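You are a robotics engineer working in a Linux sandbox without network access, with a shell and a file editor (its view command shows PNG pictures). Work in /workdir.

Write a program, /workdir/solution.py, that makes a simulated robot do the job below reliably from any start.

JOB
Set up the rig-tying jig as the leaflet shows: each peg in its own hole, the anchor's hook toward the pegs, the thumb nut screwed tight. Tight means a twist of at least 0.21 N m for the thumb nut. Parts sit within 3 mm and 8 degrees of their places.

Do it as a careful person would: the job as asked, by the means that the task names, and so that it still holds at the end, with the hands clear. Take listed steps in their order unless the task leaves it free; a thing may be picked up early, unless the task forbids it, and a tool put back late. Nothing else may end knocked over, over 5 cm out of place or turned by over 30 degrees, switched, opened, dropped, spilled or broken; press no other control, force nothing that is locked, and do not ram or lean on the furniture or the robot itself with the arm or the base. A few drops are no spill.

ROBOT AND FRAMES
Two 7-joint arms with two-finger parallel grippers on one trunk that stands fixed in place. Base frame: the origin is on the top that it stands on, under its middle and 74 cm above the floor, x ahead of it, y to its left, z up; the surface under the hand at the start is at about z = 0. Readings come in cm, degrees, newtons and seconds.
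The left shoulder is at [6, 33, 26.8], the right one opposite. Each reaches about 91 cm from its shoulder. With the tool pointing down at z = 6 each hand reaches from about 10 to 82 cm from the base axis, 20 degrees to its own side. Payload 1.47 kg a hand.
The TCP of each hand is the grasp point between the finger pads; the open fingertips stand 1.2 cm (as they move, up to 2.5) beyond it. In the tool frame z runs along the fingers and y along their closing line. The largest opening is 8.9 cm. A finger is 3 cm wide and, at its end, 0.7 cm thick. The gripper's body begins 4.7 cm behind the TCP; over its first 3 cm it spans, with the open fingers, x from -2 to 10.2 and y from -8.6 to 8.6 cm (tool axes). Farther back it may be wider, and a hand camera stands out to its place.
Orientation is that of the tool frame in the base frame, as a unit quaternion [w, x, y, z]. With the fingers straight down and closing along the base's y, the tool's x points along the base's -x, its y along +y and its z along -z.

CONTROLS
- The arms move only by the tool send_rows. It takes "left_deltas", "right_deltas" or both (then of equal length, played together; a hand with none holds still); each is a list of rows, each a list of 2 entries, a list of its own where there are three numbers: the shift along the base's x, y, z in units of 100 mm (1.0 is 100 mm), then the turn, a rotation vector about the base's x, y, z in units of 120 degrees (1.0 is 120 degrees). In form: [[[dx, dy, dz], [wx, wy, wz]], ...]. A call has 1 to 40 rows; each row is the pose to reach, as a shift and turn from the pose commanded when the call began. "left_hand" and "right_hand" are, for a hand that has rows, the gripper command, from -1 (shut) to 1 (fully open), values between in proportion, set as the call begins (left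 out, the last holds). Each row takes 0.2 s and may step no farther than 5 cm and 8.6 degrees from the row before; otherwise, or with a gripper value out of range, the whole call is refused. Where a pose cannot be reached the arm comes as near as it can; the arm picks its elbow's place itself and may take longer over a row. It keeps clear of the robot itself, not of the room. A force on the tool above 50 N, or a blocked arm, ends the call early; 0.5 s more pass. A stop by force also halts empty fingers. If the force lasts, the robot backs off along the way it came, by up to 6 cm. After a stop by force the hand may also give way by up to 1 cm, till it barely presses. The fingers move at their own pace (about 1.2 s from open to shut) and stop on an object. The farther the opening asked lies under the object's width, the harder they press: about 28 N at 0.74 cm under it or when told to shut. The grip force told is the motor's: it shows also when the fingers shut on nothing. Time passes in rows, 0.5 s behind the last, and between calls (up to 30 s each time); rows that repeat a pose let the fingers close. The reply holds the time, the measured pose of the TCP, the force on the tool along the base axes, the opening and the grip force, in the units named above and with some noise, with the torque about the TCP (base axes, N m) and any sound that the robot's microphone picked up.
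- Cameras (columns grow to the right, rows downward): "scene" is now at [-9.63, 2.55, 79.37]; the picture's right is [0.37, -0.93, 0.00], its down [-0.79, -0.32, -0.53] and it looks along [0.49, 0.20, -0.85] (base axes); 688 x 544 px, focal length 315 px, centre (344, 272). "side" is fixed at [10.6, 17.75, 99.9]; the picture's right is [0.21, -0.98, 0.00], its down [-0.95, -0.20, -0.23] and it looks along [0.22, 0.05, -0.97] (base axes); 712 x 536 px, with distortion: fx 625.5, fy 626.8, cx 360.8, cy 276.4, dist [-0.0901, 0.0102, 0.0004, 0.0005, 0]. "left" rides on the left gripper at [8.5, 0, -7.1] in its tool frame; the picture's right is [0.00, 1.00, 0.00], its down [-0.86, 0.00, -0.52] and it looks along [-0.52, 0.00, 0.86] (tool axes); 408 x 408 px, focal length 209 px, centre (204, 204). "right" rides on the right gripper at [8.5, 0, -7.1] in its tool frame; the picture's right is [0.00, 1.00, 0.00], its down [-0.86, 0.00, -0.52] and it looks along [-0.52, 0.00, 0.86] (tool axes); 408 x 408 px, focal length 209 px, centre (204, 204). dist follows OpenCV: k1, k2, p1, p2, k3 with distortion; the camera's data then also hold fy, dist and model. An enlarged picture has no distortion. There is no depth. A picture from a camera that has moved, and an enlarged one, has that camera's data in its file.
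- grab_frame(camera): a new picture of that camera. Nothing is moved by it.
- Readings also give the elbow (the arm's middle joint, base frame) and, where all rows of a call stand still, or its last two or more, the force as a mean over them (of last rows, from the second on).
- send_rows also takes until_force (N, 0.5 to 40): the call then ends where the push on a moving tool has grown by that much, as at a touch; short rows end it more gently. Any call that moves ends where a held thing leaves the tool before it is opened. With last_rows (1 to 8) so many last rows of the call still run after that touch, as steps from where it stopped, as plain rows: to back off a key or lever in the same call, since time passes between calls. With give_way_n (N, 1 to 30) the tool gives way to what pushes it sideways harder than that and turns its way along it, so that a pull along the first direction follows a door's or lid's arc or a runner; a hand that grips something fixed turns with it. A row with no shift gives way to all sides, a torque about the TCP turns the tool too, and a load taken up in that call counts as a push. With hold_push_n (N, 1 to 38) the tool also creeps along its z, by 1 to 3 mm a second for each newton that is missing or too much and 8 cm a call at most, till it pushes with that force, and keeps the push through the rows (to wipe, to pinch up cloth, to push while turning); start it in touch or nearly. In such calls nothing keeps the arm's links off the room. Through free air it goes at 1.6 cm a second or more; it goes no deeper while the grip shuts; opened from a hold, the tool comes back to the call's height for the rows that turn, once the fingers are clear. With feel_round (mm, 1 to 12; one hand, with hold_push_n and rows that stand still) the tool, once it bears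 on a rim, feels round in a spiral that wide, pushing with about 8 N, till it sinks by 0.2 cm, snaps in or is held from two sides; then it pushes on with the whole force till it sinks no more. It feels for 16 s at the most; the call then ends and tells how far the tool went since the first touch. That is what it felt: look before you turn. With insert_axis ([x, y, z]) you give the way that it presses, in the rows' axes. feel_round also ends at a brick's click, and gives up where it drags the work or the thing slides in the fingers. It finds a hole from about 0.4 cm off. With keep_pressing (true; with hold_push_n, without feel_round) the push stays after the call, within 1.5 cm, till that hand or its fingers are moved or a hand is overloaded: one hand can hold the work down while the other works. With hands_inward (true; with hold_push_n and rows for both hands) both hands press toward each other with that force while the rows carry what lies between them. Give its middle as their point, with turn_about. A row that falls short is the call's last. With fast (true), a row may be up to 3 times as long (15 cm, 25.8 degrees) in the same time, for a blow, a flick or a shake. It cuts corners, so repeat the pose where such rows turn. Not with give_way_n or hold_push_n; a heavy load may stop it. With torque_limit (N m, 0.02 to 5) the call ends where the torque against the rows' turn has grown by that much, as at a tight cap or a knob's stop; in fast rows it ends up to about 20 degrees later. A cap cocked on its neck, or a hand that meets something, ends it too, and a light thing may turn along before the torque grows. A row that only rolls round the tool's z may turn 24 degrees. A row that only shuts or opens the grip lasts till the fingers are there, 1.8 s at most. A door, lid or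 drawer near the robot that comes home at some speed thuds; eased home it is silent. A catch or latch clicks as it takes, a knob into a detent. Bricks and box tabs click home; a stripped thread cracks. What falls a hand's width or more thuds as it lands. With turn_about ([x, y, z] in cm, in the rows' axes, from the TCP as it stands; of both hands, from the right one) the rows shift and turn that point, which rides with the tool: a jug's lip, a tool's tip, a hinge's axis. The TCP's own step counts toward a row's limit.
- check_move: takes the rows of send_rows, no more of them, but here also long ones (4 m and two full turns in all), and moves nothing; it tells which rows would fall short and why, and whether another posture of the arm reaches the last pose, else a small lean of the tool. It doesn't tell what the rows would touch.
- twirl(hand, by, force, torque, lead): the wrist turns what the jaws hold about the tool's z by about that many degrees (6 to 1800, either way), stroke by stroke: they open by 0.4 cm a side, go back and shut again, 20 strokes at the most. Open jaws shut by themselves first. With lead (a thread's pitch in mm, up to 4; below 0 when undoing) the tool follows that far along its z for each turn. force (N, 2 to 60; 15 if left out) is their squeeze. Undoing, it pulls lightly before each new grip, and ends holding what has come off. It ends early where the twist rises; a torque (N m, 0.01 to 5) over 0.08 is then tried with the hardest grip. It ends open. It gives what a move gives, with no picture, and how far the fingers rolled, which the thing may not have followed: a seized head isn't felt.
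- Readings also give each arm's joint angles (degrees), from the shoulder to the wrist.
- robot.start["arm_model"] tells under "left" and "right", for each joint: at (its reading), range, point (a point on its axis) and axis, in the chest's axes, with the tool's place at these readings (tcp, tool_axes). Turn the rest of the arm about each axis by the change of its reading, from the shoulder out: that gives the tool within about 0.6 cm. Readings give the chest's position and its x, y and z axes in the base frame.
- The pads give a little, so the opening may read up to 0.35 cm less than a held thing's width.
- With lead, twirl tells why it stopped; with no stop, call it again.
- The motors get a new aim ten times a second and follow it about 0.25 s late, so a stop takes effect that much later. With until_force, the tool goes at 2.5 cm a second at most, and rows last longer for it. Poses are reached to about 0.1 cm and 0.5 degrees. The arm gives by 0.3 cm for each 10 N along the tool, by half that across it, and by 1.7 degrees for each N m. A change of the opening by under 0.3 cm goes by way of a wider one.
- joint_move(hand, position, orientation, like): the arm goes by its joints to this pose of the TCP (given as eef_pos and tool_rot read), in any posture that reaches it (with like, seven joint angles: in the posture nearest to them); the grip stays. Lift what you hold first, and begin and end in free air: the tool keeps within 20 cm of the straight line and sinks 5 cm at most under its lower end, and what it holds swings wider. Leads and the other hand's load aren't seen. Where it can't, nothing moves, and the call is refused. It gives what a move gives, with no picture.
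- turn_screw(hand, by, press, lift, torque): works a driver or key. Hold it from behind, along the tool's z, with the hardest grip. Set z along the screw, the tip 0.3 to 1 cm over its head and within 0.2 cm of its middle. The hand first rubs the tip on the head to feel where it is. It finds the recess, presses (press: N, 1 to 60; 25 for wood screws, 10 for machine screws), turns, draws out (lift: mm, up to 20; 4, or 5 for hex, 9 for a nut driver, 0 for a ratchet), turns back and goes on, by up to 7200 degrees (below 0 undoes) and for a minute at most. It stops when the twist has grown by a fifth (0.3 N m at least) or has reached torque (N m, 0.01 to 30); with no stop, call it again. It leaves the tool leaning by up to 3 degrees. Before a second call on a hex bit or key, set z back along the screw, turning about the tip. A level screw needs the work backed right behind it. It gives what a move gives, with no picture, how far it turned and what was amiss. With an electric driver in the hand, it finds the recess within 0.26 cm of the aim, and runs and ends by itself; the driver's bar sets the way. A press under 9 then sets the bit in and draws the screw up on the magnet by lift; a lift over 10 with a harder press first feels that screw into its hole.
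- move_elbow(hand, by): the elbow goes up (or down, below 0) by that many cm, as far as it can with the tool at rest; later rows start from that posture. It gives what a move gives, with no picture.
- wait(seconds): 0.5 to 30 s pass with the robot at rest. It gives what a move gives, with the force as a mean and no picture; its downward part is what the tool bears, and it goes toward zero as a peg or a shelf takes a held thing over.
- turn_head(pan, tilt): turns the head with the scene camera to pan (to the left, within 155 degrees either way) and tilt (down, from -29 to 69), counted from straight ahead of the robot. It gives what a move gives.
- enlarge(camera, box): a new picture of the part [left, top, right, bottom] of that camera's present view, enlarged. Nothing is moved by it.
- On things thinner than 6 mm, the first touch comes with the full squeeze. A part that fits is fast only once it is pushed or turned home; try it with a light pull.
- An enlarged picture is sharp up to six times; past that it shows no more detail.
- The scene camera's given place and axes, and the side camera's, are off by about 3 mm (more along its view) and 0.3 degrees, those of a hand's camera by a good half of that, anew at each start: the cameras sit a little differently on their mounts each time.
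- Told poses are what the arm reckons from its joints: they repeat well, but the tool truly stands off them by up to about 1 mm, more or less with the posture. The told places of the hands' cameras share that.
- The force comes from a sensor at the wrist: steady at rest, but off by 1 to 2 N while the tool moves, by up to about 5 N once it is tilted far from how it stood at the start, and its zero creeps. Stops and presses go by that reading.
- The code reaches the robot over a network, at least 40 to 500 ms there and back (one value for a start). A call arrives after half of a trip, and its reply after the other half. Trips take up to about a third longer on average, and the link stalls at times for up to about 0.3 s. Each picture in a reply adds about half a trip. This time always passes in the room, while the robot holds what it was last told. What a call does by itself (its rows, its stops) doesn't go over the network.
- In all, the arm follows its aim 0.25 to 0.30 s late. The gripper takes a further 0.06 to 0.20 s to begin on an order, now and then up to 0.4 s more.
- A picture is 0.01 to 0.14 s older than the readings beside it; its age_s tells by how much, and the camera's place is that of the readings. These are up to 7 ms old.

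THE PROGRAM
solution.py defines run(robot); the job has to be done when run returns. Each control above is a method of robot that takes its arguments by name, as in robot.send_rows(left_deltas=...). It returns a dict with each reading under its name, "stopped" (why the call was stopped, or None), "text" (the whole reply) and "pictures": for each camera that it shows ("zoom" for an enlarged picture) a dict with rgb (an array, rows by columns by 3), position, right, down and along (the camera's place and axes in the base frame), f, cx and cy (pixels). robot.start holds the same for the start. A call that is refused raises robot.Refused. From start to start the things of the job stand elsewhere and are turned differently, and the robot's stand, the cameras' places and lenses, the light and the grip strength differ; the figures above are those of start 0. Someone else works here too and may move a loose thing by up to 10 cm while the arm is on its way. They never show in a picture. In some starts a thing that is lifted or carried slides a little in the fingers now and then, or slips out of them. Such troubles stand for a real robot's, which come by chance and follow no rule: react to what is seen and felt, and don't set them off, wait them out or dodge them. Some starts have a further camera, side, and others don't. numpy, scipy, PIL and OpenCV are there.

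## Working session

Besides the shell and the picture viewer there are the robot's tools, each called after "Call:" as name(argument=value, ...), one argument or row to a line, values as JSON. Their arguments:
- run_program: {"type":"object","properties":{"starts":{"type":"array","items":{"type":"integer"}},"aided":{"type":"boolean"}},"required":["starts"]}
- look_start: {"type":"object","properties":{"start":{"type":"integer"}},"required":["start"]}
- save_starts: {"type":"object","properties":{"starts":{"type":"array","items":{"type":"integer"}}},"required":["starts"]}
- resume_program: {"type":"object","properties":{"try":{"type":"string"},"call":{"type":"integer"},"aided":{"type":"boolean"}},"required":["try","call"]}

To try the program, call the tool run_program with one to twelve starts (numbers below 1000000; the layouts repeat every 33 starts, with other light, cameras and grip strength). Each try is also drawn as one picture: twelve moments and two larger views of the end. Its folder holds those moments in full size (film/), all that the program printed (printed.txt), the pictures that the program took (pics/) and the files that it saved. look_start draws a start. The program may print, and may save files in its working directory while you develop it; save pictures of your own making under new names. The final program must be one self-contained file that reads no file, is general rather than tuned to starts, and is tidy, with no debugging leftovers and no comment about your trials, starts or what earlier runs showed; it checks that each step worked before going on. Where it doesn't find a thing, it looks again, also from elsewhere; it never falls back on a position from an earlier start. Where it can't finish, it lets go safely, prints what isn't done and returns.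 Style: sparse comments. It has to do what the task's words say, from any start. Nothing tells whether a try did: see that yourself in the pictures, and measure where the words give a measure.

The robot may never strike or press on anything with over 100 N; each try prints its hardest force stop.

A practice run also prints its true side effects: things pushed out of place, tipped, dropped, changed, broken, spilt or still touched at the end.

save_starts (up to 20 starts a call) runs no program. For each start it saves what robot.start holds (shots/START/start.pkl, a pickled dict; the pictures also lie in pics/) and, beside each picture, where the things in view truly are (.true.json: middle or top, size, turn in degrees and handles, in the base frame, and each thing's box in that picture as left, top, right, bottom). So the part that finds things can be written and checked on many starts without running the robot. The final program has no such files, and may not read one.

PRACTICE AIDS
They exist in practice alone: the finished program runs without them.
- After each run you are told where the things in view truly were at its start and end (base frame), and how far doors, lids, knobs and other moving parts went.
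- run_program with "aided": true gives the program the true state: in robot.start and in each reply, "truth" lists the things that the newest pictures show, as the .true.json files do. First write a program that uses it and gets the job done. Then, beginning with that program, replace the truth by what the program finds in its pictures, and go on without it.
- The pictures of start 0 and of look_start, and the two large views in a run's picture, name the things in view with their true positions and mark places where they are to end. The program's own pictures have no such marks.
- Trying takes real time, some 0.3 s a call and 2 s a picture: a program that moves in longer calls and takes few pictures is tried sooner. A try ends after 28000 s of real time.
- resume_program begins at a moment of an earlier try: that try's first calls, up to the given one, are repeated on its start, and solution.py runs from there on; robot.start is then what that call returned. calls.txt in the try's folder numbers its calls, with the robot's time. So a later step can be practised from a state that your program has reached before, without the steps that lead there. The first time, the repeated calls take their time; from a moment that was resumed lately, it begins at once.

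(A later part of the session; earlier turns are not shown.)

View /workdir/runs/002_start0/pics/001_zoom.png

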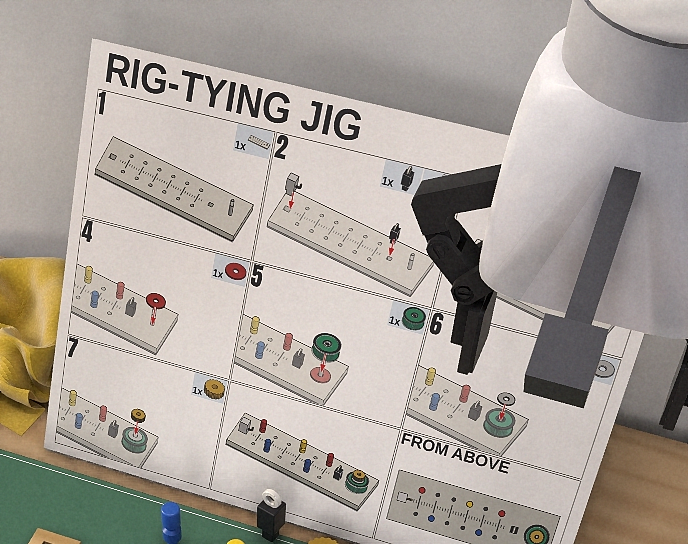

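View /workdir/runs/002_start0/pics/002_zoom.png

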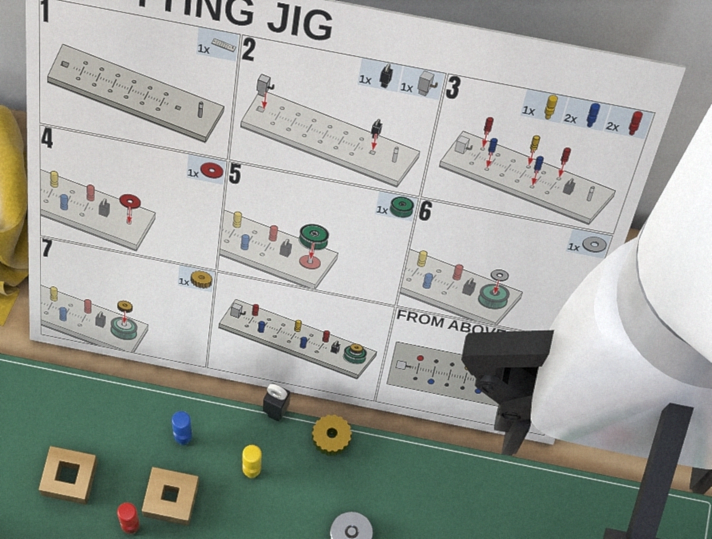

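View /workdir/runs/002_start0/pics/003_zoom.png

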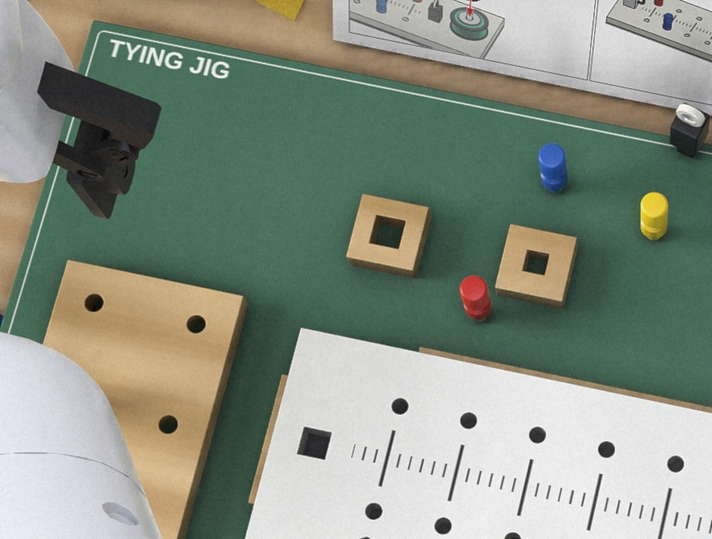

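View /workdir/runs/002_start0/pics/005_zoom.png

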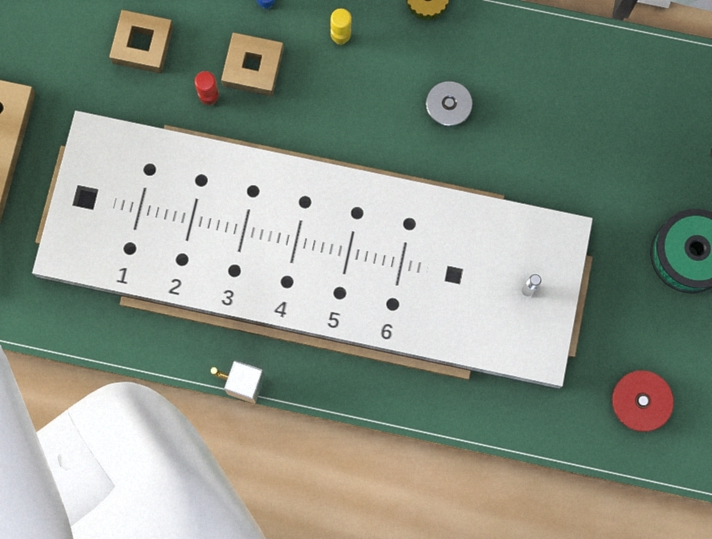

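View /workdir/runs/002_start0/film.png

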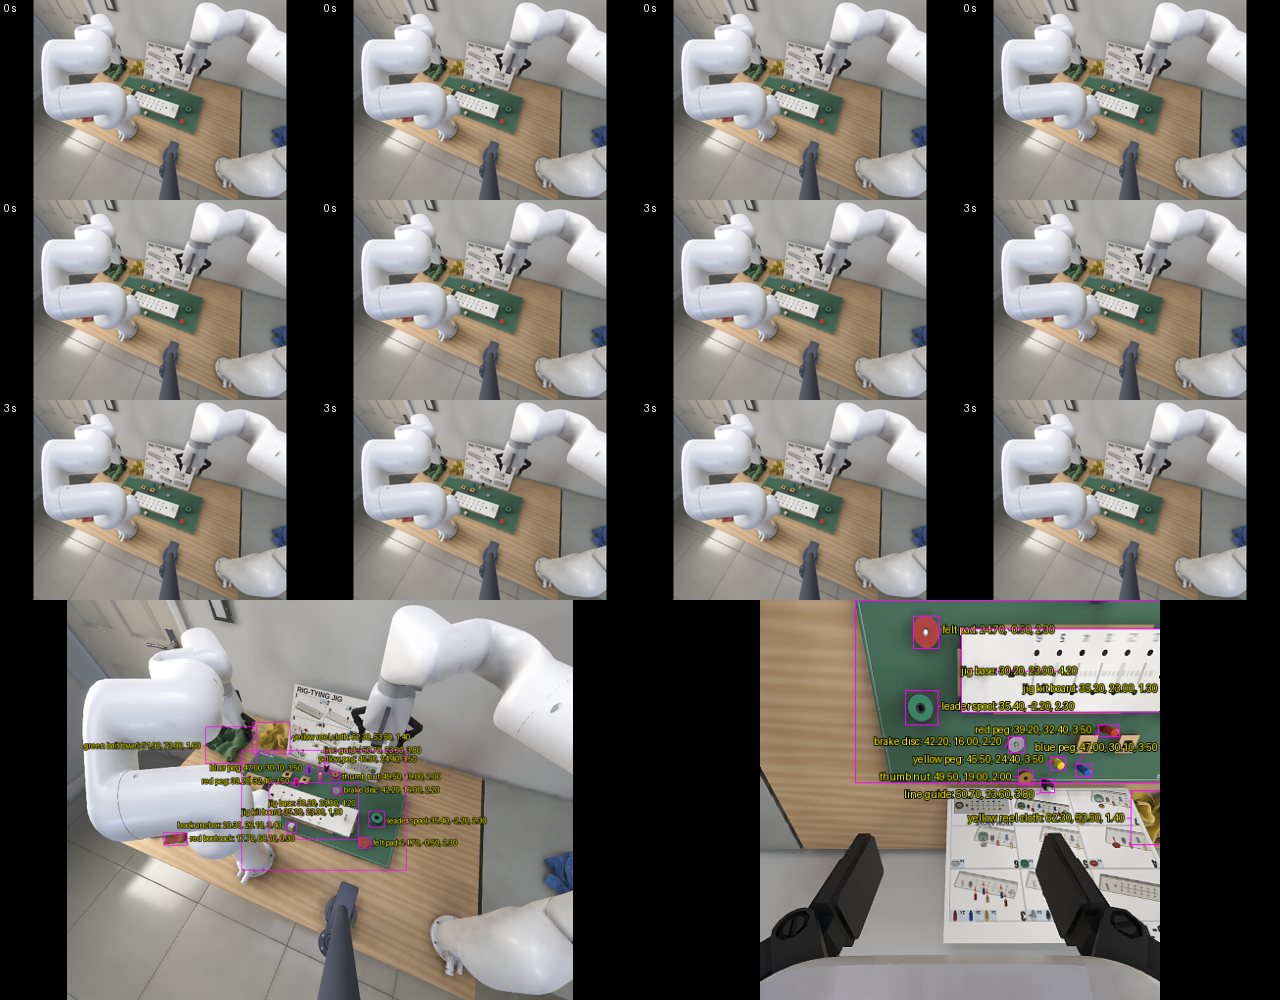

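```bash
cd /workdir; cat > summ.py <<'E'
import pickle, json, glob, sys
for s in map(int, sys.argv[1:]):
    d = pickle.load(open(f'shots/{s}/start.pkl','rb'))
    th = {}
    for f in glob.glob(f'shots/{s}/pics/*.true.json'):
        for t in json.load(open(f))['things']:
            th[(t['name'], tuple(t['centre']))] = t
    print('==', s, list(d['pictures']), d['left_eef_pos'], d['right_eef_pos'], d['head pan, tilt'], d['chest position'], d['pictures']['scene']['position'], d['pictures']['scene']['f'], d['pictures']['scene']['rgb'].shape, d['pictures']['left']['rgb'].shape,d['pictures']['left']['f'])
    for k,t in sorted(th.items()):
        if 'size' in t: print('   ', t['name'], t['centre'], t['size'], t['yaw'], t['tilt'], t['foot_top_z'])
        else: print('   ', t['name'], t['centre'])
E
python3 summ.py 0 1 2 3 4 5 6 7 8 9 10 11
```

```text
== 0 ['scene', 'right', 'left', 'side'] [33.95, 48.87, 28.26] [38.86, 4.76, 36.03] [21.8, 58.2] [0.01, -0.01, 26.79] [-9.63  2.55 79.37] 315.0 (544, 688, 3) (408, 408, 3) 209.1
    blue peg [33.1, 59.3, 0.7] [1.4, 1.4, 4.5] 13.0 90 [-0.2, 1.6]
    blue peg [47.0, 30.1, 3.5] [1.4, 1.4, 4.5] 82.0 0 [1.2, 5.7]
    brake disc [42.2, 16.0, 2.2] [3.2, 3.0, 0.2] -90.0 0 [2.1, 2.4]
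    felt pad [24.7, -0.5, 2.3] [4.0, 3.8, 0.3] -90.0 0 [2.1, 2.4]
    green bait towel [51.9, 73.0, 1.6]
    green peg [29.7, 52.0, 3.6] [1.4, 1.4, 4.5] -90.0 0 [1.3, 5.8]
    hook anchor [20.3, 26.1, 3.4] [3.3, 2.0, 4.3] 83.0 0 [1.2, 5.5]
    jig base [30.2, 23.0, 4.2] [36.0, 11.6, 6.0] -90.0 0 [1.2, 7.2]
    jig kit board [35.2, 23.0, 1.3] [68.0, 32.0, 2.6] -90.0 0 [0.0, 2.6]
    leader spool [35.4, -2.2, 2.3] [5.4, 5.3, 2.2] 28.0 0 [1.2, 3.4]
    line guide [50.7, 23.6, 3.8] [1.6, 1.6, 5.1] -15.0 0 [1.2, 6.3]
    red boot sock [17.7, 68.1, 0.3]
    red peg [39.2, 32.4, 3.5] [1.4, 1.4, 4.5] -93.0 0 [1.2, 5.7]
    thumb nut [49.5, 19.0, 2.0] [3.0, 3.0, 1.5] 40.0 0 [1.2, 2.7]
    yellow peg [45.5, 24.4, 3.5] [1.4, 1.4, 4.5] -34.0 0 [1.2, 5.7]
    yellow reel cloth [62.3, 53.5, 1.4]
== 1 ['scene', 'right', 'left', 'side'] [36.13, 28.89, 34.13] [38.6, -6.45, 33.37] [8.0, 60.4] [0.01, -0.01, 26.78] [-9.45  0.92 79.11] 326.3 (544, 688, 3) (408, 408, 3) 209.1
    blue peg [39.1, 40.1, 2.3] [1.4, 1.4, 4.5] -35.0 0 [0.0, 4.5]
    blue peg [43.1, 27.6, 3.5] [1.4, 1.4, 4.5] -102.0 0 [1.2, 5.7]
    brake disc [42.2, -4.0, 2.2] [3.2, 3.0, 0.2] -90.0 0 [2.1, 2.4]
    felt pad [24.7, -20.5, 2.3] [4.0, 3.8, 0.3] -90.0 0 [2.1, 2.4]
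    green peg [29.7, 32.0, 3.6] [1.4, 1.4, 4.5] -90.0 0 [1.3, 5.8]
    hook anchor [20.1, 17.3, 3.4] [3.3, 2.0, 4.3] -28.0 0 [1.2, 5.5]
    jig base [30.2, 3.0, 4.2] [36.0, 11.6, 6.0] -90.0 0 [1.2, 7.2]
    jig kit board [35.2, 3.0, 1.3] [68.0, 32.0, 2.6] -90.0 0 [0.0, 2.6]
    jig leaflet [62.7, 3.0, 13.3] [42.0, 19.3, 26.5] -90.0 0 [0.0, 26.5]
    leader spool [45.9, 1.9, 2.3] [5.4, 5.3, 2.2] -8.0 0 [1.2, 3.4]
    line guide [23.5, 35.5, 3.8] [1.6, 1.6, 5.1] 17.0 0 [1.2, 6.3]
    red peg [38.3, 9.4, 3.5] [1.4, 1.4, 4.5] 36.0 0 [1.2, 5.7]
    red peg [44.9, 8.0, 3.5] [1.4, 1.4, 4.5] 125.0 0 [1.2, 5.7]
    thumb nut [31.2, -27.5, 2.0] [3.0, 3.0, 1.5] -92.0 0 [1.2, 2.7]
    yellow peg [19.7, 30.3, 3.5] [1.4, 1.4, 4.5] -103.0 0 [1.2, 5.7]
    yellow reel cloth [62.4, 33.5, 1.4]
== 2 ['scene', 'right', 'left', 'side'] [6.79, 73.04, 32.34] [39.01, 3.48, 28.94] [34.0, 50.9] [-0.0, -0.01, 26.79] [-9.68  4.26 80.3 ] 286.4 (544, 688, 3) (408, 408, 3) 209.1
    blue peg [36.2, 57.7, 2.3] [1.4, 1.4, 4.5] -107.0 0 [0.0, 4.5]
    blue peg [47.9, 46.0, 3.5] [1.4, 1.4, 4.5] -55.0 0 [1.2, 5.7]
    brake disc [42.2, 16.0, 2.2] [3.2, 3.0, 0.2] -90.0 0 [2.1, 2.4]
    felt pad [24.7, -0.5, 2.3] [4.0, 3.8, 0.3] -90.0 0 [2.1, 2.4]
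    hook anchor [43.3, 34.2, 3.4] [3.3, 2.0, 4.3] -136.0 0 [1.2, 5.5]
    jig base [30.2, 23.0, 4.2] [36.0, 11.6, 6.0] -90.0 0 [1.2, 7.2]
    jig kit board [35.2, 23.0, 1.3] [68.0, 32.0, 2.6] -90.0 0 [0.0, 2.6]
    jig leaflet [62.7, 21.7, 13.3] [42.0, 19.3, 26.5] -91.0 0 [0.0, 26.5]
    leader spool [18.1, 24.4, 2.0] [5.4, 5.3, 2.2] 83.0 20 [-0.1, 4.0]
    line guide [16.8, 54.7, 0.8] [1.6, 1.6, 5.1] -159.0 90 [0.0, 1.6]
    red boot sock [17.7, 68.1, 0.3]
    red boot sock [17.7, 74.4, 0.5]
    red peg [15.7, 16.9, 2.3] [1.4, 1.4, 4.5] 19.0 0 [0.0, 4.5]
    red peg [17.5, 49.3, 0.7] [1.4, 1.4, 4.5] 179.0 90 [0.0, 1.4]
    thumb nut [48.0, 3.3, 2.0] [3.0, 3.0, 1.5] 158.0 0 [1.2, 2.7]
    yellow peg [16.9, 38.6, 0.7] [1.4, 1.4, 4.5] -104.0 90 [-0.1, 1.5]
== 3 ['scene', 'right', 'left', 'side'] [41.09, 42.47, 34.4] [46.18, 2.47, 29.95] [2.9, 62.0] [0.01, 0.0, 26.78] [-9.58  0.32 78.93] 354.7 (544, 688, 3) (408, 408, 3) 209.1
    blue peg [38.7, 15.7, 3.5] [1.4, 1.4, 4.5] 24.0 0 [1.2, 5.7]
    blue peg [42.6, 17.3, 3.5] [1.4, 1.4, 4.5] -173.0 0 [1.2, 5.7]
    brake disc [42.2, 6.0, 2.2] [3.2, 3.0, 0.2] -90.0 0 [2.1, 2.4]
    felt pad [24.7, -10.5, 2.3] [4.0, 3.8, 0.3] -90.0 0 [2.1, 2.4]
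    green peg [29.7, 42.0, 3.6] [1.4, 1.4, 4.5] -90.0 0 [1.3, 5.8]
    hook anchor [49.7, 3.2, 3.4] [3.3, 2.0, 4.3] -98.0 0 [1.2, 5.5]
    jig base [30.2, 13.0, 4.2] [36.0, 11.6, 6.0] -90.0 0 [1.2, 7.2]
    jig kit board [35.2, 13.0, 1.3] [68.0, 32.0, 2.6] -90.0 0 [0.0, 2.6]
    jig leaflet [62.7, 13.0, 13.3] [42.0, 19.3, 26.5] -90.0 0 [0.0, 26.5]
    leader spool [38.5, -20.6, 2.3] [5.4, 5.3, 2.2] -75.0 0 [1.2, 3.4]
    line guide [14.4, 13.9, 2.6] [1.6, 1.6, 5.1] 150.0 0 [0.0, 5.1]
    red peg [17.2, 20.4, 2.3] [1.4, 1.4, 4.5] 105.0 0 [0.0, 4.5]
    red peg [48.0, 29.9, 3.5] [1.4, 1.4, 4.5] -19.0 0 [1.2, 5.7]
    thumb nut [39.4, -4.5, 2.0] [3.0, 3.0, 1.5] -61.0 0 [1.2, 2.7]
    yellow peg [20.7, 28.8, 3.5] [1.4, 1.4, 4.5] -36.0 0 [1.2, 5.7]
    yellow reel cloth [62.4, 43.4, 1.4]
== 4 ['scene', 'right', 'left', 'side'] [37.23, 52.13, 30.87] [46.11, 3.11, 34.23] [15.2, 59.8] [-0.0, -0.0, 26.8] [-9.55  1.75 79.18] 301.2 (544, 688, 3) (408, 408, 3) 209.1
    blue peg [39.0, 31.2, 3.5] [1.4, 1.4, 4.5] -158.0 0 [1.2, 5.7]
    blue peg [39.6, 9.7, 3.5] [1.4, 1.4, 4.5] 165.0 0 [1.2, 5.7]
    brake disc [42.2, 6.0, 2.2] [3.2, 3.0, 0.2] -90.0 0 [2.1, 2.4]
    felt pad [24.7, -10.5, 2.3] [4.0, 3.8, 0.3] -90.0 0 [2.1, 2.4]
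    green bait towel [51.9, 63.0, 1.6]
    green peg [29.7, 42.0, 3.6] [1.4, 1.4, 4.5] -90.0 0 [1.3, 5.8]
    hook anchor [44.5, 36.7, 3.4] [3.3, 2.0, 4.3] -142.0 0 [1.2, 5.5]
    jig base [30.2, 13.0, 4.2] [36.0, 11.6, 6.0] -90.0 0 [1.2, 7.2]
    jig kit board [35.2, 13.0, 1.3] [68.0, 32.0, 2.6] -90.0 0 [0.0, 2.6]
    jig leaflet [63.0, 13.1, 13.3] [42.0, 19.3, 26.5] -89.0 0 [0.0, 26.5]
    leader spool [44.3, -14.4, 2.3] [5.4, 5.3, 2.2] -127.0 0 [1.2, 3.4]
    line guide [47.2, 24.2, 3.8] [1.6, 1.6, 5.1] 33.0 0 [1.2, 6.3]
    red peg [23.8, 33.1, 3.5] [1.4, 1.4, 4.5] 12.0 0 [1.2, 5.7]
    red peg [38.8, 42.6, 3.5] [1.4, 1.4, 4.5] 74.0 0 [1.2, 5.7]
    thumb nut [20.5, 5.6, 2.0] [3.0, 3.0, 1.5] 42.0 0 [1.2, 2.7]
    yellow peg [17.6, 48.0, 2.3] [1.4, 1.4, 4.5] -42.0 0 [0.0, 4.5]
== 5 ['scene', 'right', 'left', 'side'] [37.64, 26.9, 29.54] [43.95, -14.51, 28.67] [13.3, 65.7] [0.01, -0.01, 26.81] [-10.18   1.38  78.53] 349.3 (544, 688, 3) (408, 408, 3) 209.1
    blue peg [39.7, 26.3, 3.5] [1.4, 1.4, 4.5] 99.0 0 [1.2, 5.7]
    blue peg [45.4, 10.6, 3.5] [1.4, 1.4, 4.5] 82.0 0 [1.2, 5.7]
    brake disc [42.2, -4.0, 2.2] [3.2, 3.0, 0.2] -90.0 0 [2.1, 2.4]
    felt pad [24.7, -20.5, 2.3] [4.0, 3.8, 0.3] -90.0 0 [2.1, 2.4]
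    green peg [29.7, 32.0, 3.6] [1.4, 1.4, 4.5] -90.0 0 [1.3, 5.8]
    hook anchor [27.4, 40.5, 1.7] [3.3, 2.0, 4.3] -122.0 90 [0.0, 3.3]
    jig base [30.2, 3.0, 4.2] [36.0, 11.6, 6.0] -90.0 0 [1.2, 7.2]
    jig kit board [35.2, 3.0, 1.3] [68.0, 32.0, 2.6] -90.0 0 [0.0, 2.6]
    jig leaflet [62.6, 2.2, 13.3] [42.0, 19.3, 26.5] -90.0 0 [0.0, 26.5]
    leader spool [16.6, -11.0, 1.7] [5.4, 5.3, 2.2] -118.0 14 [-0.2, 3.6]
    line guide [49.2, 16.7, 3.8] [1.6, 1.6, 5.1] 125.0 0 [1.2, 6.3]
    red peg [16.9, 9.5, 2.3] [1.4, 1.4, 4.5] 124.0 0 [0.0, 4.5]
    red peg [39.4, 3.5, 3.5] [1.4, 1.4, 4.5] -122.0 0 [1.2, 5.7]
    thumb nut [47.3, -13.8, 2.0] [3.0, 3.0, 1.5] -31.0 0 [1.2, 2.7]
    yellow peg [18.6, 31.6, 2.3] [1.4, 1.4, 4.5] 121.0 0 [0.0, 4.5]
    yellow reel cloth [62.4, 33.4, 1.4]
== 6 ['scene', 'right', 'left', 'side'] [36.38, 14.52, 35.1] [43.36, -16.19, 28.93] [2.1, 60.8] [-0.0, 0.01, 26.82] [-9.43  0.24 79.07] 305.9 (544, 688, 3) (408, 408, 3) 209.1
    blue peg [20.8, 6.0, 3.5] [1.4, 1.4, 4.5] 149.0 0 [1.2, 5.7]
    blue peg [47.8, 29.8, 3.5] [1.4, 1.4, 4.5] -47.0 0 [1.2, 5.7]
    brake disc [42.2, -4.0, 2.2] [3.2, 3.0, 0.2] -90.0 0 [2.1, 2.4]
    felt pad [24.7, -20.5, 2.3] [4.0, 3.8, 0.3] -90.0 0 [2.1, 2.4]
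    green peg [29.7, 32.0, 3.6] [1.4, 1.4, 4.5] -90.0 0 [1.3, 5.8]
    hook anchor [47.2, 23.5, 3.4] [3.3, 2.0, 4.3] 65.0 0 [1.2, 5.5]
    jig base [30.2, 3.0, 4.2] [36.0, 11.6, 6.0] -90.0 0 [1.2, 7.2]
    jig kit board [35.2, 3.0, 1.3] [68.0, 32.0, 2.6] -90.0 0 [0.0, 2.6]
    jig leaflet [62.7, 3.0, 13.3] [42.0, 19.3, 26.5] -90.0 0 [0.0, 26.5]
    leader spool [41.9, 5.4, 2.3] [5.4, 5.3, 2.2] 89.0 0 [1.2, 3.4]
    line guide [48.2, -17.1, 3.8] [1.6, 1.6, 5.1] -128.0 0 [1.2, 6.3]
    red peg [19.7, 1.1, 3.5] [1.4, 1.4, 4.5] -57.0 0 [1.2, 5.7]
    red peg [47.2, 10.3, 3.5] [1.4, 1.4, 4.5] 56.0 0 [1.2, 5.7]
    thumb nut [49.4, -11.0, 2.0] [3.0, 3.0, 1.5] -63.0 0 [1.2, 2.7]
    yellow peg [39.2, 10.7, 3.5] [1.4, 1.4, 4.5] 16.0 0 [1.2, 5.7]
== 7 ['scene', 'right', 'left', 'side'] [45.38, 41.68, 31.34] [46.29, 0.07, 32.26] [21.9, 63.2] [0.0, -0.0, 26.81] [-10.17   2.34  78.79] 332.2 (544, 688, 3) (408, 408, 3) 209.1
    blue peg [21.4, 28.6, 3.5] [1.4, 1.4, 4.5] 42.0 0 [1.2, 5.7]
    blue peg [43.6, 46.5, 3.5] [1.4, 1.4, 4.5] -98.0 0 [1.2, 5.7]
    brake disc [42.2, 6.0, 2.2] [3.2, 3.0, 0.2] -90.0 0 [2.1, 2.4]
    felt pad [24.7, -10.5, 2.3] [4.0, 3.8, 0.3] -90.0 0 [2.1, 2.4]
    green bait towel [51.9, 63.0, 1.6]
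    green peg [29.7, 42.0, 3.6] [1.4, 1.4, 4.5] -90.0 0 [1.3, 5.8]
    jig base [30.2, 13.0, 4.2] [36.0, 11.6, 6.0] -90.0 0 [1.2, 7.2]
    jig kit board [35.2, 13.0, 1.3] [68.0, 32.0, 2.6] -90.0 0 [0.0, 2.6]
    jig leaflet [62.7, 13.0, 13.3] [42.0, 19.3, 26.5] -90.0 0 [0.0, 26.5]
    leader spool [15.8, -9.4, 1.1] [5.4, 5.3, 2.2] -166.0 0 [0.0, 2.2]
    line guide [48.1, 28.7, 3.8] [1.6, 1.6, 5.1] -156.0 0 [1.2, 6.3]
    red peg [14.2, 12.3, 2.3] [1.4, 1.4, 4.5] 92.0 0 [0.0, 4.5]
    red peg [20.1, 12.3, 3.5] [1.4, 1.4, 4.5] 64.0 0 [1.2, 5.7]
    thumb nut [31.9, -19.4, 2.0] [3.0, 3.0, 1.5] 37.0 0 [1.2, 2.7]
    yellow peg [19.3, 34.4, 3.5] [1.4, 1.4, 4.5] 99.0 0 [1.2, 5.7]
    yellow reel cloth [62.4, 43.4, 1.4]
== 8 ['scene', 'right', 'left', 'side'] [38.85, 25.14, 30.56] [42.93, -17.18, 29.76] [0.7, 62.8] [-0.02, 0.0, 26.8] [-9.66  0.08 78.84] 333.4 (544, 688, 3) (408, 408, 3) 209.1
    blue peg [32.3, 36.7, 3.5] [1.4, 1.4, 4.5] -36.0 0 [1.2, 5.7]
    blue peg [47.4, 24.8, 3.5] [1.4, 1.4, 4.5] -145.0 0 [1.2, 5.7]
    brake disc [42.2, -4.0, 2.2] [3.2, 3.0, 0.2] -90.0 0 [2.1, 2.4]
    felt pad [24.7, -20.5, 2.3] [4.0, 3.8, 0.3] -90.0 0 [2.1, 2.4]
    green peg [29.7, 32.0, 3.6] [1.4, 1.4, 4.5] -90.0 0 [1.3, 5.8]
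    hook anchor [37.0, 40.7, 1.0] [3.3, 2.0, 4.3] 40.0 90 [0.0, 2.0]
    jig base [30.2, 3.0, 4.2] [36.0, 11.6, 6.0] -90.0 0 [1.2, 7.2]
    jig kit board [35.2, 3.0, 1.3] [68.0, 32.0, 2.6] -90.0 0 [0.0, 2.6]
    jig leaflet [62.7, 3.1, 13.3] [42.0, 19.3, 26.5] -90.0 0 [0.0, 26.5]
    leader spool [30.7, -29.6, 2.3] [5.4, 5.3, 2.2] -40.0 0 [1.2, 3.4]
    line guide [41.8, 13.3, 3.8] [1.6, 1.6, 5.1] -105.0 0 [1.2, 6.3]
    red peg [15.6, 21.1, 2.3] [1.4, 1.4, 4.5] 58.0 0 [0.0, 4.5]
    red peg [45.7, 21.7, 3.5] [1.4, 1.4, 4.5] -32.0 0 [1.2, 5.7]
    thumb nut [42.9, -18.9, 2.0] [3.0, 3.0, 1.5] 60.0 0 [1.2, 2.7]
    yellow peg [47.4, 18.5, 3.5] [1.4, 1.4, 4.5] -38.0 0 [1.2, 5.7]
    yellow reel cloth [62.4, 33.5, 1.4]
== 9 ['scene', 'right', 'left', 'side'] [41.58, 20.3, 25.85] [38.19, -8.72, 31.0] [11.9, 63.2] [-0.02, 0.01, 26.79] [-9.84  1.29 78.8 ] 347.8 (544, 688, 3) (408, 408, 3) 209.1
    blue peg [44.3, 36.2, 3.5] [1.4, 1.4, 4.5] 123.0 0 [1.2, 5.7]
    blue peg [49.3, 26.6, 3.5] [1.4, 1.4, 4.5] -42.0 0 [1.2, 5.7]
    brake disc [42.2, -4.0, 2.2] [3.2, 3.0, 0.2] -90.0 0 [2.1, 2.4]
    felt pad [24.7, -20.5, 2.3] [4.0, 3.8, 0.3] -90.0 0 [2.1, 2.4]
    green peg [29.7, 32.0, 3.6] [1.4, 1.4, 4.5] -90.0 0 [1.3, 5.8]
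    hook anchor [18.3, 39.2, 2.2] [3.3, 2.0, 4.3] -65.0 180 [0.0, 4.3]
    jig base [30.2, 3.0, 4.2] [36.0, 11.6, 6.0] -90.0 0 [1.2, 7.2]
    jig kit board [35.2, 3.0, 1.3] [68.0, 32.0, 2.6] -90.0 0 [0.0, 2.6]
    jig leaflet [62.7, 3.0, 13.3] [42.0, 19.3, 26.5] -90.0 0 [0.0, 26.5]
    leader spool [16.4, -24.8, 1.1] [5.4, 5.3, 2.2] 66.0 0 [0.0, 2.2]
    line guide [41.7, -15.6, 3.8] [1.6, 1.6, 5.1] 65.0 0 [1.2, 6.3]
    red peg [20.7, 10.7, 3.5] [1.4, 1.4, 4.5] -58.0 0 [1.2, 5.7]
    red peg [21.4, 24.0, 3.5] [1.4, 1.4, 4.5] 93.0 0 [1.2, 5.7]
    thumb nut [15.0, -1.9, 0.8] [3.0, 3.0, 1.5] 25.0 0 [0.0, 1.5]
    yellow peg [41.6, 23.3, 3.5] [1.4, 1.4, 4.5] -79.0 0 [1.2, 5.7]
    yellow reel cloth [62.4, 33.5, 1.4]
== 10 ['scene', 'right', 'left', 'side'] [42.13, 19.16, 30.35] [42.39, -18.49, 29.48] [-1.1, 62.4] [-0.02, 0.01, 26.8] [-9.61 -0.13 78.89] 265.1 (544, 688, 3) (408, 408, 3) 209.1
    blue peg [17.1, 18.3, 0.7] [1.4, 1.4, 4.5] 62.0 90 [-0.3, 1.7]
    blue peg [39.6, 16.4, 3.5] [1.4, 1.4, 4.5] 24.0 0 [1.2, 5.7]
    brake disc [42.2, -4.0, 2.2] [3.2, 3.0, 0.2] -90.0 0 [2.1, 2.4]
    felt pad [24.7, -20.5, 2.3] [4.0, 3.8, 0.3] -90.0 0 [2.1, 2.4]
    green peg [29.7, 32.0, 3.6] [1.4, 1.4, 4.5] -90.0 0 [1.3, 5.8]
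    hook anchor [49.1, 2.6, 3.4] [3.3, 2.0, 4.3] -6.0 0 [1.2, 5.5]
    jig base [30.2, 3.0, 4.2] [36.0, 11.6, 6.0] -90.0 0 [1.2, 7.2]
    jig kit board [35.2, 3.0, 1.3] [68.0, 32.0, 2.6] -90.0 0 [0.0, 2.6]
    jig leaflet [62.7, 3.0, 13.3] [42.0, 19.3, 26.5] -90.0 0 [0.0, 26.5]
    leader spool [15.5, -19.5, 1.1] [5.4, 5.3, 2.2] 82.0 0 [0.0, 2.2]
    line guide [39.0, -20.9, 3.8] [1.6, 1.6, 5.1] 143.0 0 [1.2, 6.3]
    red peg [14.4, 20.5, 2.3] [1.4, 1.4, 4.5] 54.0 0 [0.0, 4.5]
    red peg [21.9, 7.7, 3.5] [1.4, 1.4, 4.5] 73.0 0 [1.2, 5.7]
    thumb nut [44.3, -9.4, 2.0] [3.0, 3.0, 1.5] -56.0 0 [1.2, 2.7]
    yellow peg [41.6, 28.3, 3.5] [1.4, 1.4, 4.5] -109.0 0 [1.2, 5.7]
    yellow reel cloth [62.4, 33.5, 1.4]
== 11 ['scene', 'right', 'left', 'side'] [42.16, 19.0, 27.02] [37.7, -10.35, 34.11] [0.7, 61.5] [0.0, -0.0, 26.8] [-9.51  0.08 78.98] 280.6 (544, 688, 3) (408, 408, 3) 209.1
    blue peg [43.2, 33.0, 3.5] [1.4, 1.4, 4.5] 130.0 0 [1.2, 5.7]
    blue peg [46.7, 26.8, 3.5] [1.4, 1.4, 4.5] 110.0 0 [1.2, 5.7]
    brake disc [42.2, -4.0, 2.2] [3.2, 3.0, 0.2] -90.0 0 [2.1, 2.4]
    felt pad [24.7, -20.5, 2.3] [4.0, 3.8, 0.3] -90.0 0 [2.1, 2.4]
    green peg [29.7, 32.0, 3.6] [1.4, 1.4, 4.5] -90.0 0 [1.3, 5.8]
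    hook anchor [16.3, -3.7, 2.2] [3.3, 2.0, 4.3] 72.0 0 [0.0, 4.3]
    jig base [30.2, 3.0, 4.2] [36.0, 11.6, 6.0] -90.0 0 [1.2, 7.2]
    jig kit board [35.2, 3.0, 1.3] [68.0, 32.0, 2.6] -90.0 0 [0.0, 2.6]
    jig leaflet [62.7, 3.0, 13.3] [42.0, 19.3, 26.5] -90.0 0 [0.0, 26.5]
    leader spool [31.5, -28.5, 2.3] [5.4, 5.3, 2.2] 55.0 0 [1.2, 3.4]
    line guide [48.7, 4.6, 3.8] [1.6, 1.6, 5.1] 6.0 0 [1.2, 6.3]
    red peg [15.9, 1.8, 2.3] [1.4, 1.4, 4.5] -8.0 0 [0.0, 4.5]
    red peg [49.3, 21.2, 3.5] [1.4, 1.4, 4.5] -150.0 0 [1.2, 5.7]
    thumb nut [30.5, -18.9, 2.0] [3.0, 3.0, 1.5] -48.0 0 [1.2, 2.7]
    yellow peg [17.2, 25.9, 2.3] [1.4, 1.4, 4.5] -134.0 0 [0.0, 4.5]
    yellow reel cloth [62.4, 33.5, 1.4]
```

```bash
cd /workdir; cat > mont.py <<'E'
import pickle, cv2, numpy as np, sys
out=sys.argv[1]; cam=sys.argv[2]
ims=[]
for s in map(int, sys.argv[3:]):
    d = pickle.load(open(f'shots/{s}/start.pkl','rb'))
    im = d['pictures'][cam]['rgb'][:,:,::-1].copy()
    im = cv2.resize(im,(640,500),interpolation=cv2.INTER_AREA)
    cv2.putText(im,str(s),(10,30),0,1,(0,0,255),2)
    ims.append(im)
while len(ims)%3: ims.append(ims[0]*0)
cv2.imwrite(out,np.vstack([np.hstack(ims[i:i+3]) for i in range(0,len(ims),3)]))
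E
mkdir -p v; python3 mont.py v/a.png scene 1 2 3 4 5 6 7 8 9; python3 mont.py v/b.png scene 10 11 12 13 14 15 16 17 18
```

```text
(no output)
```

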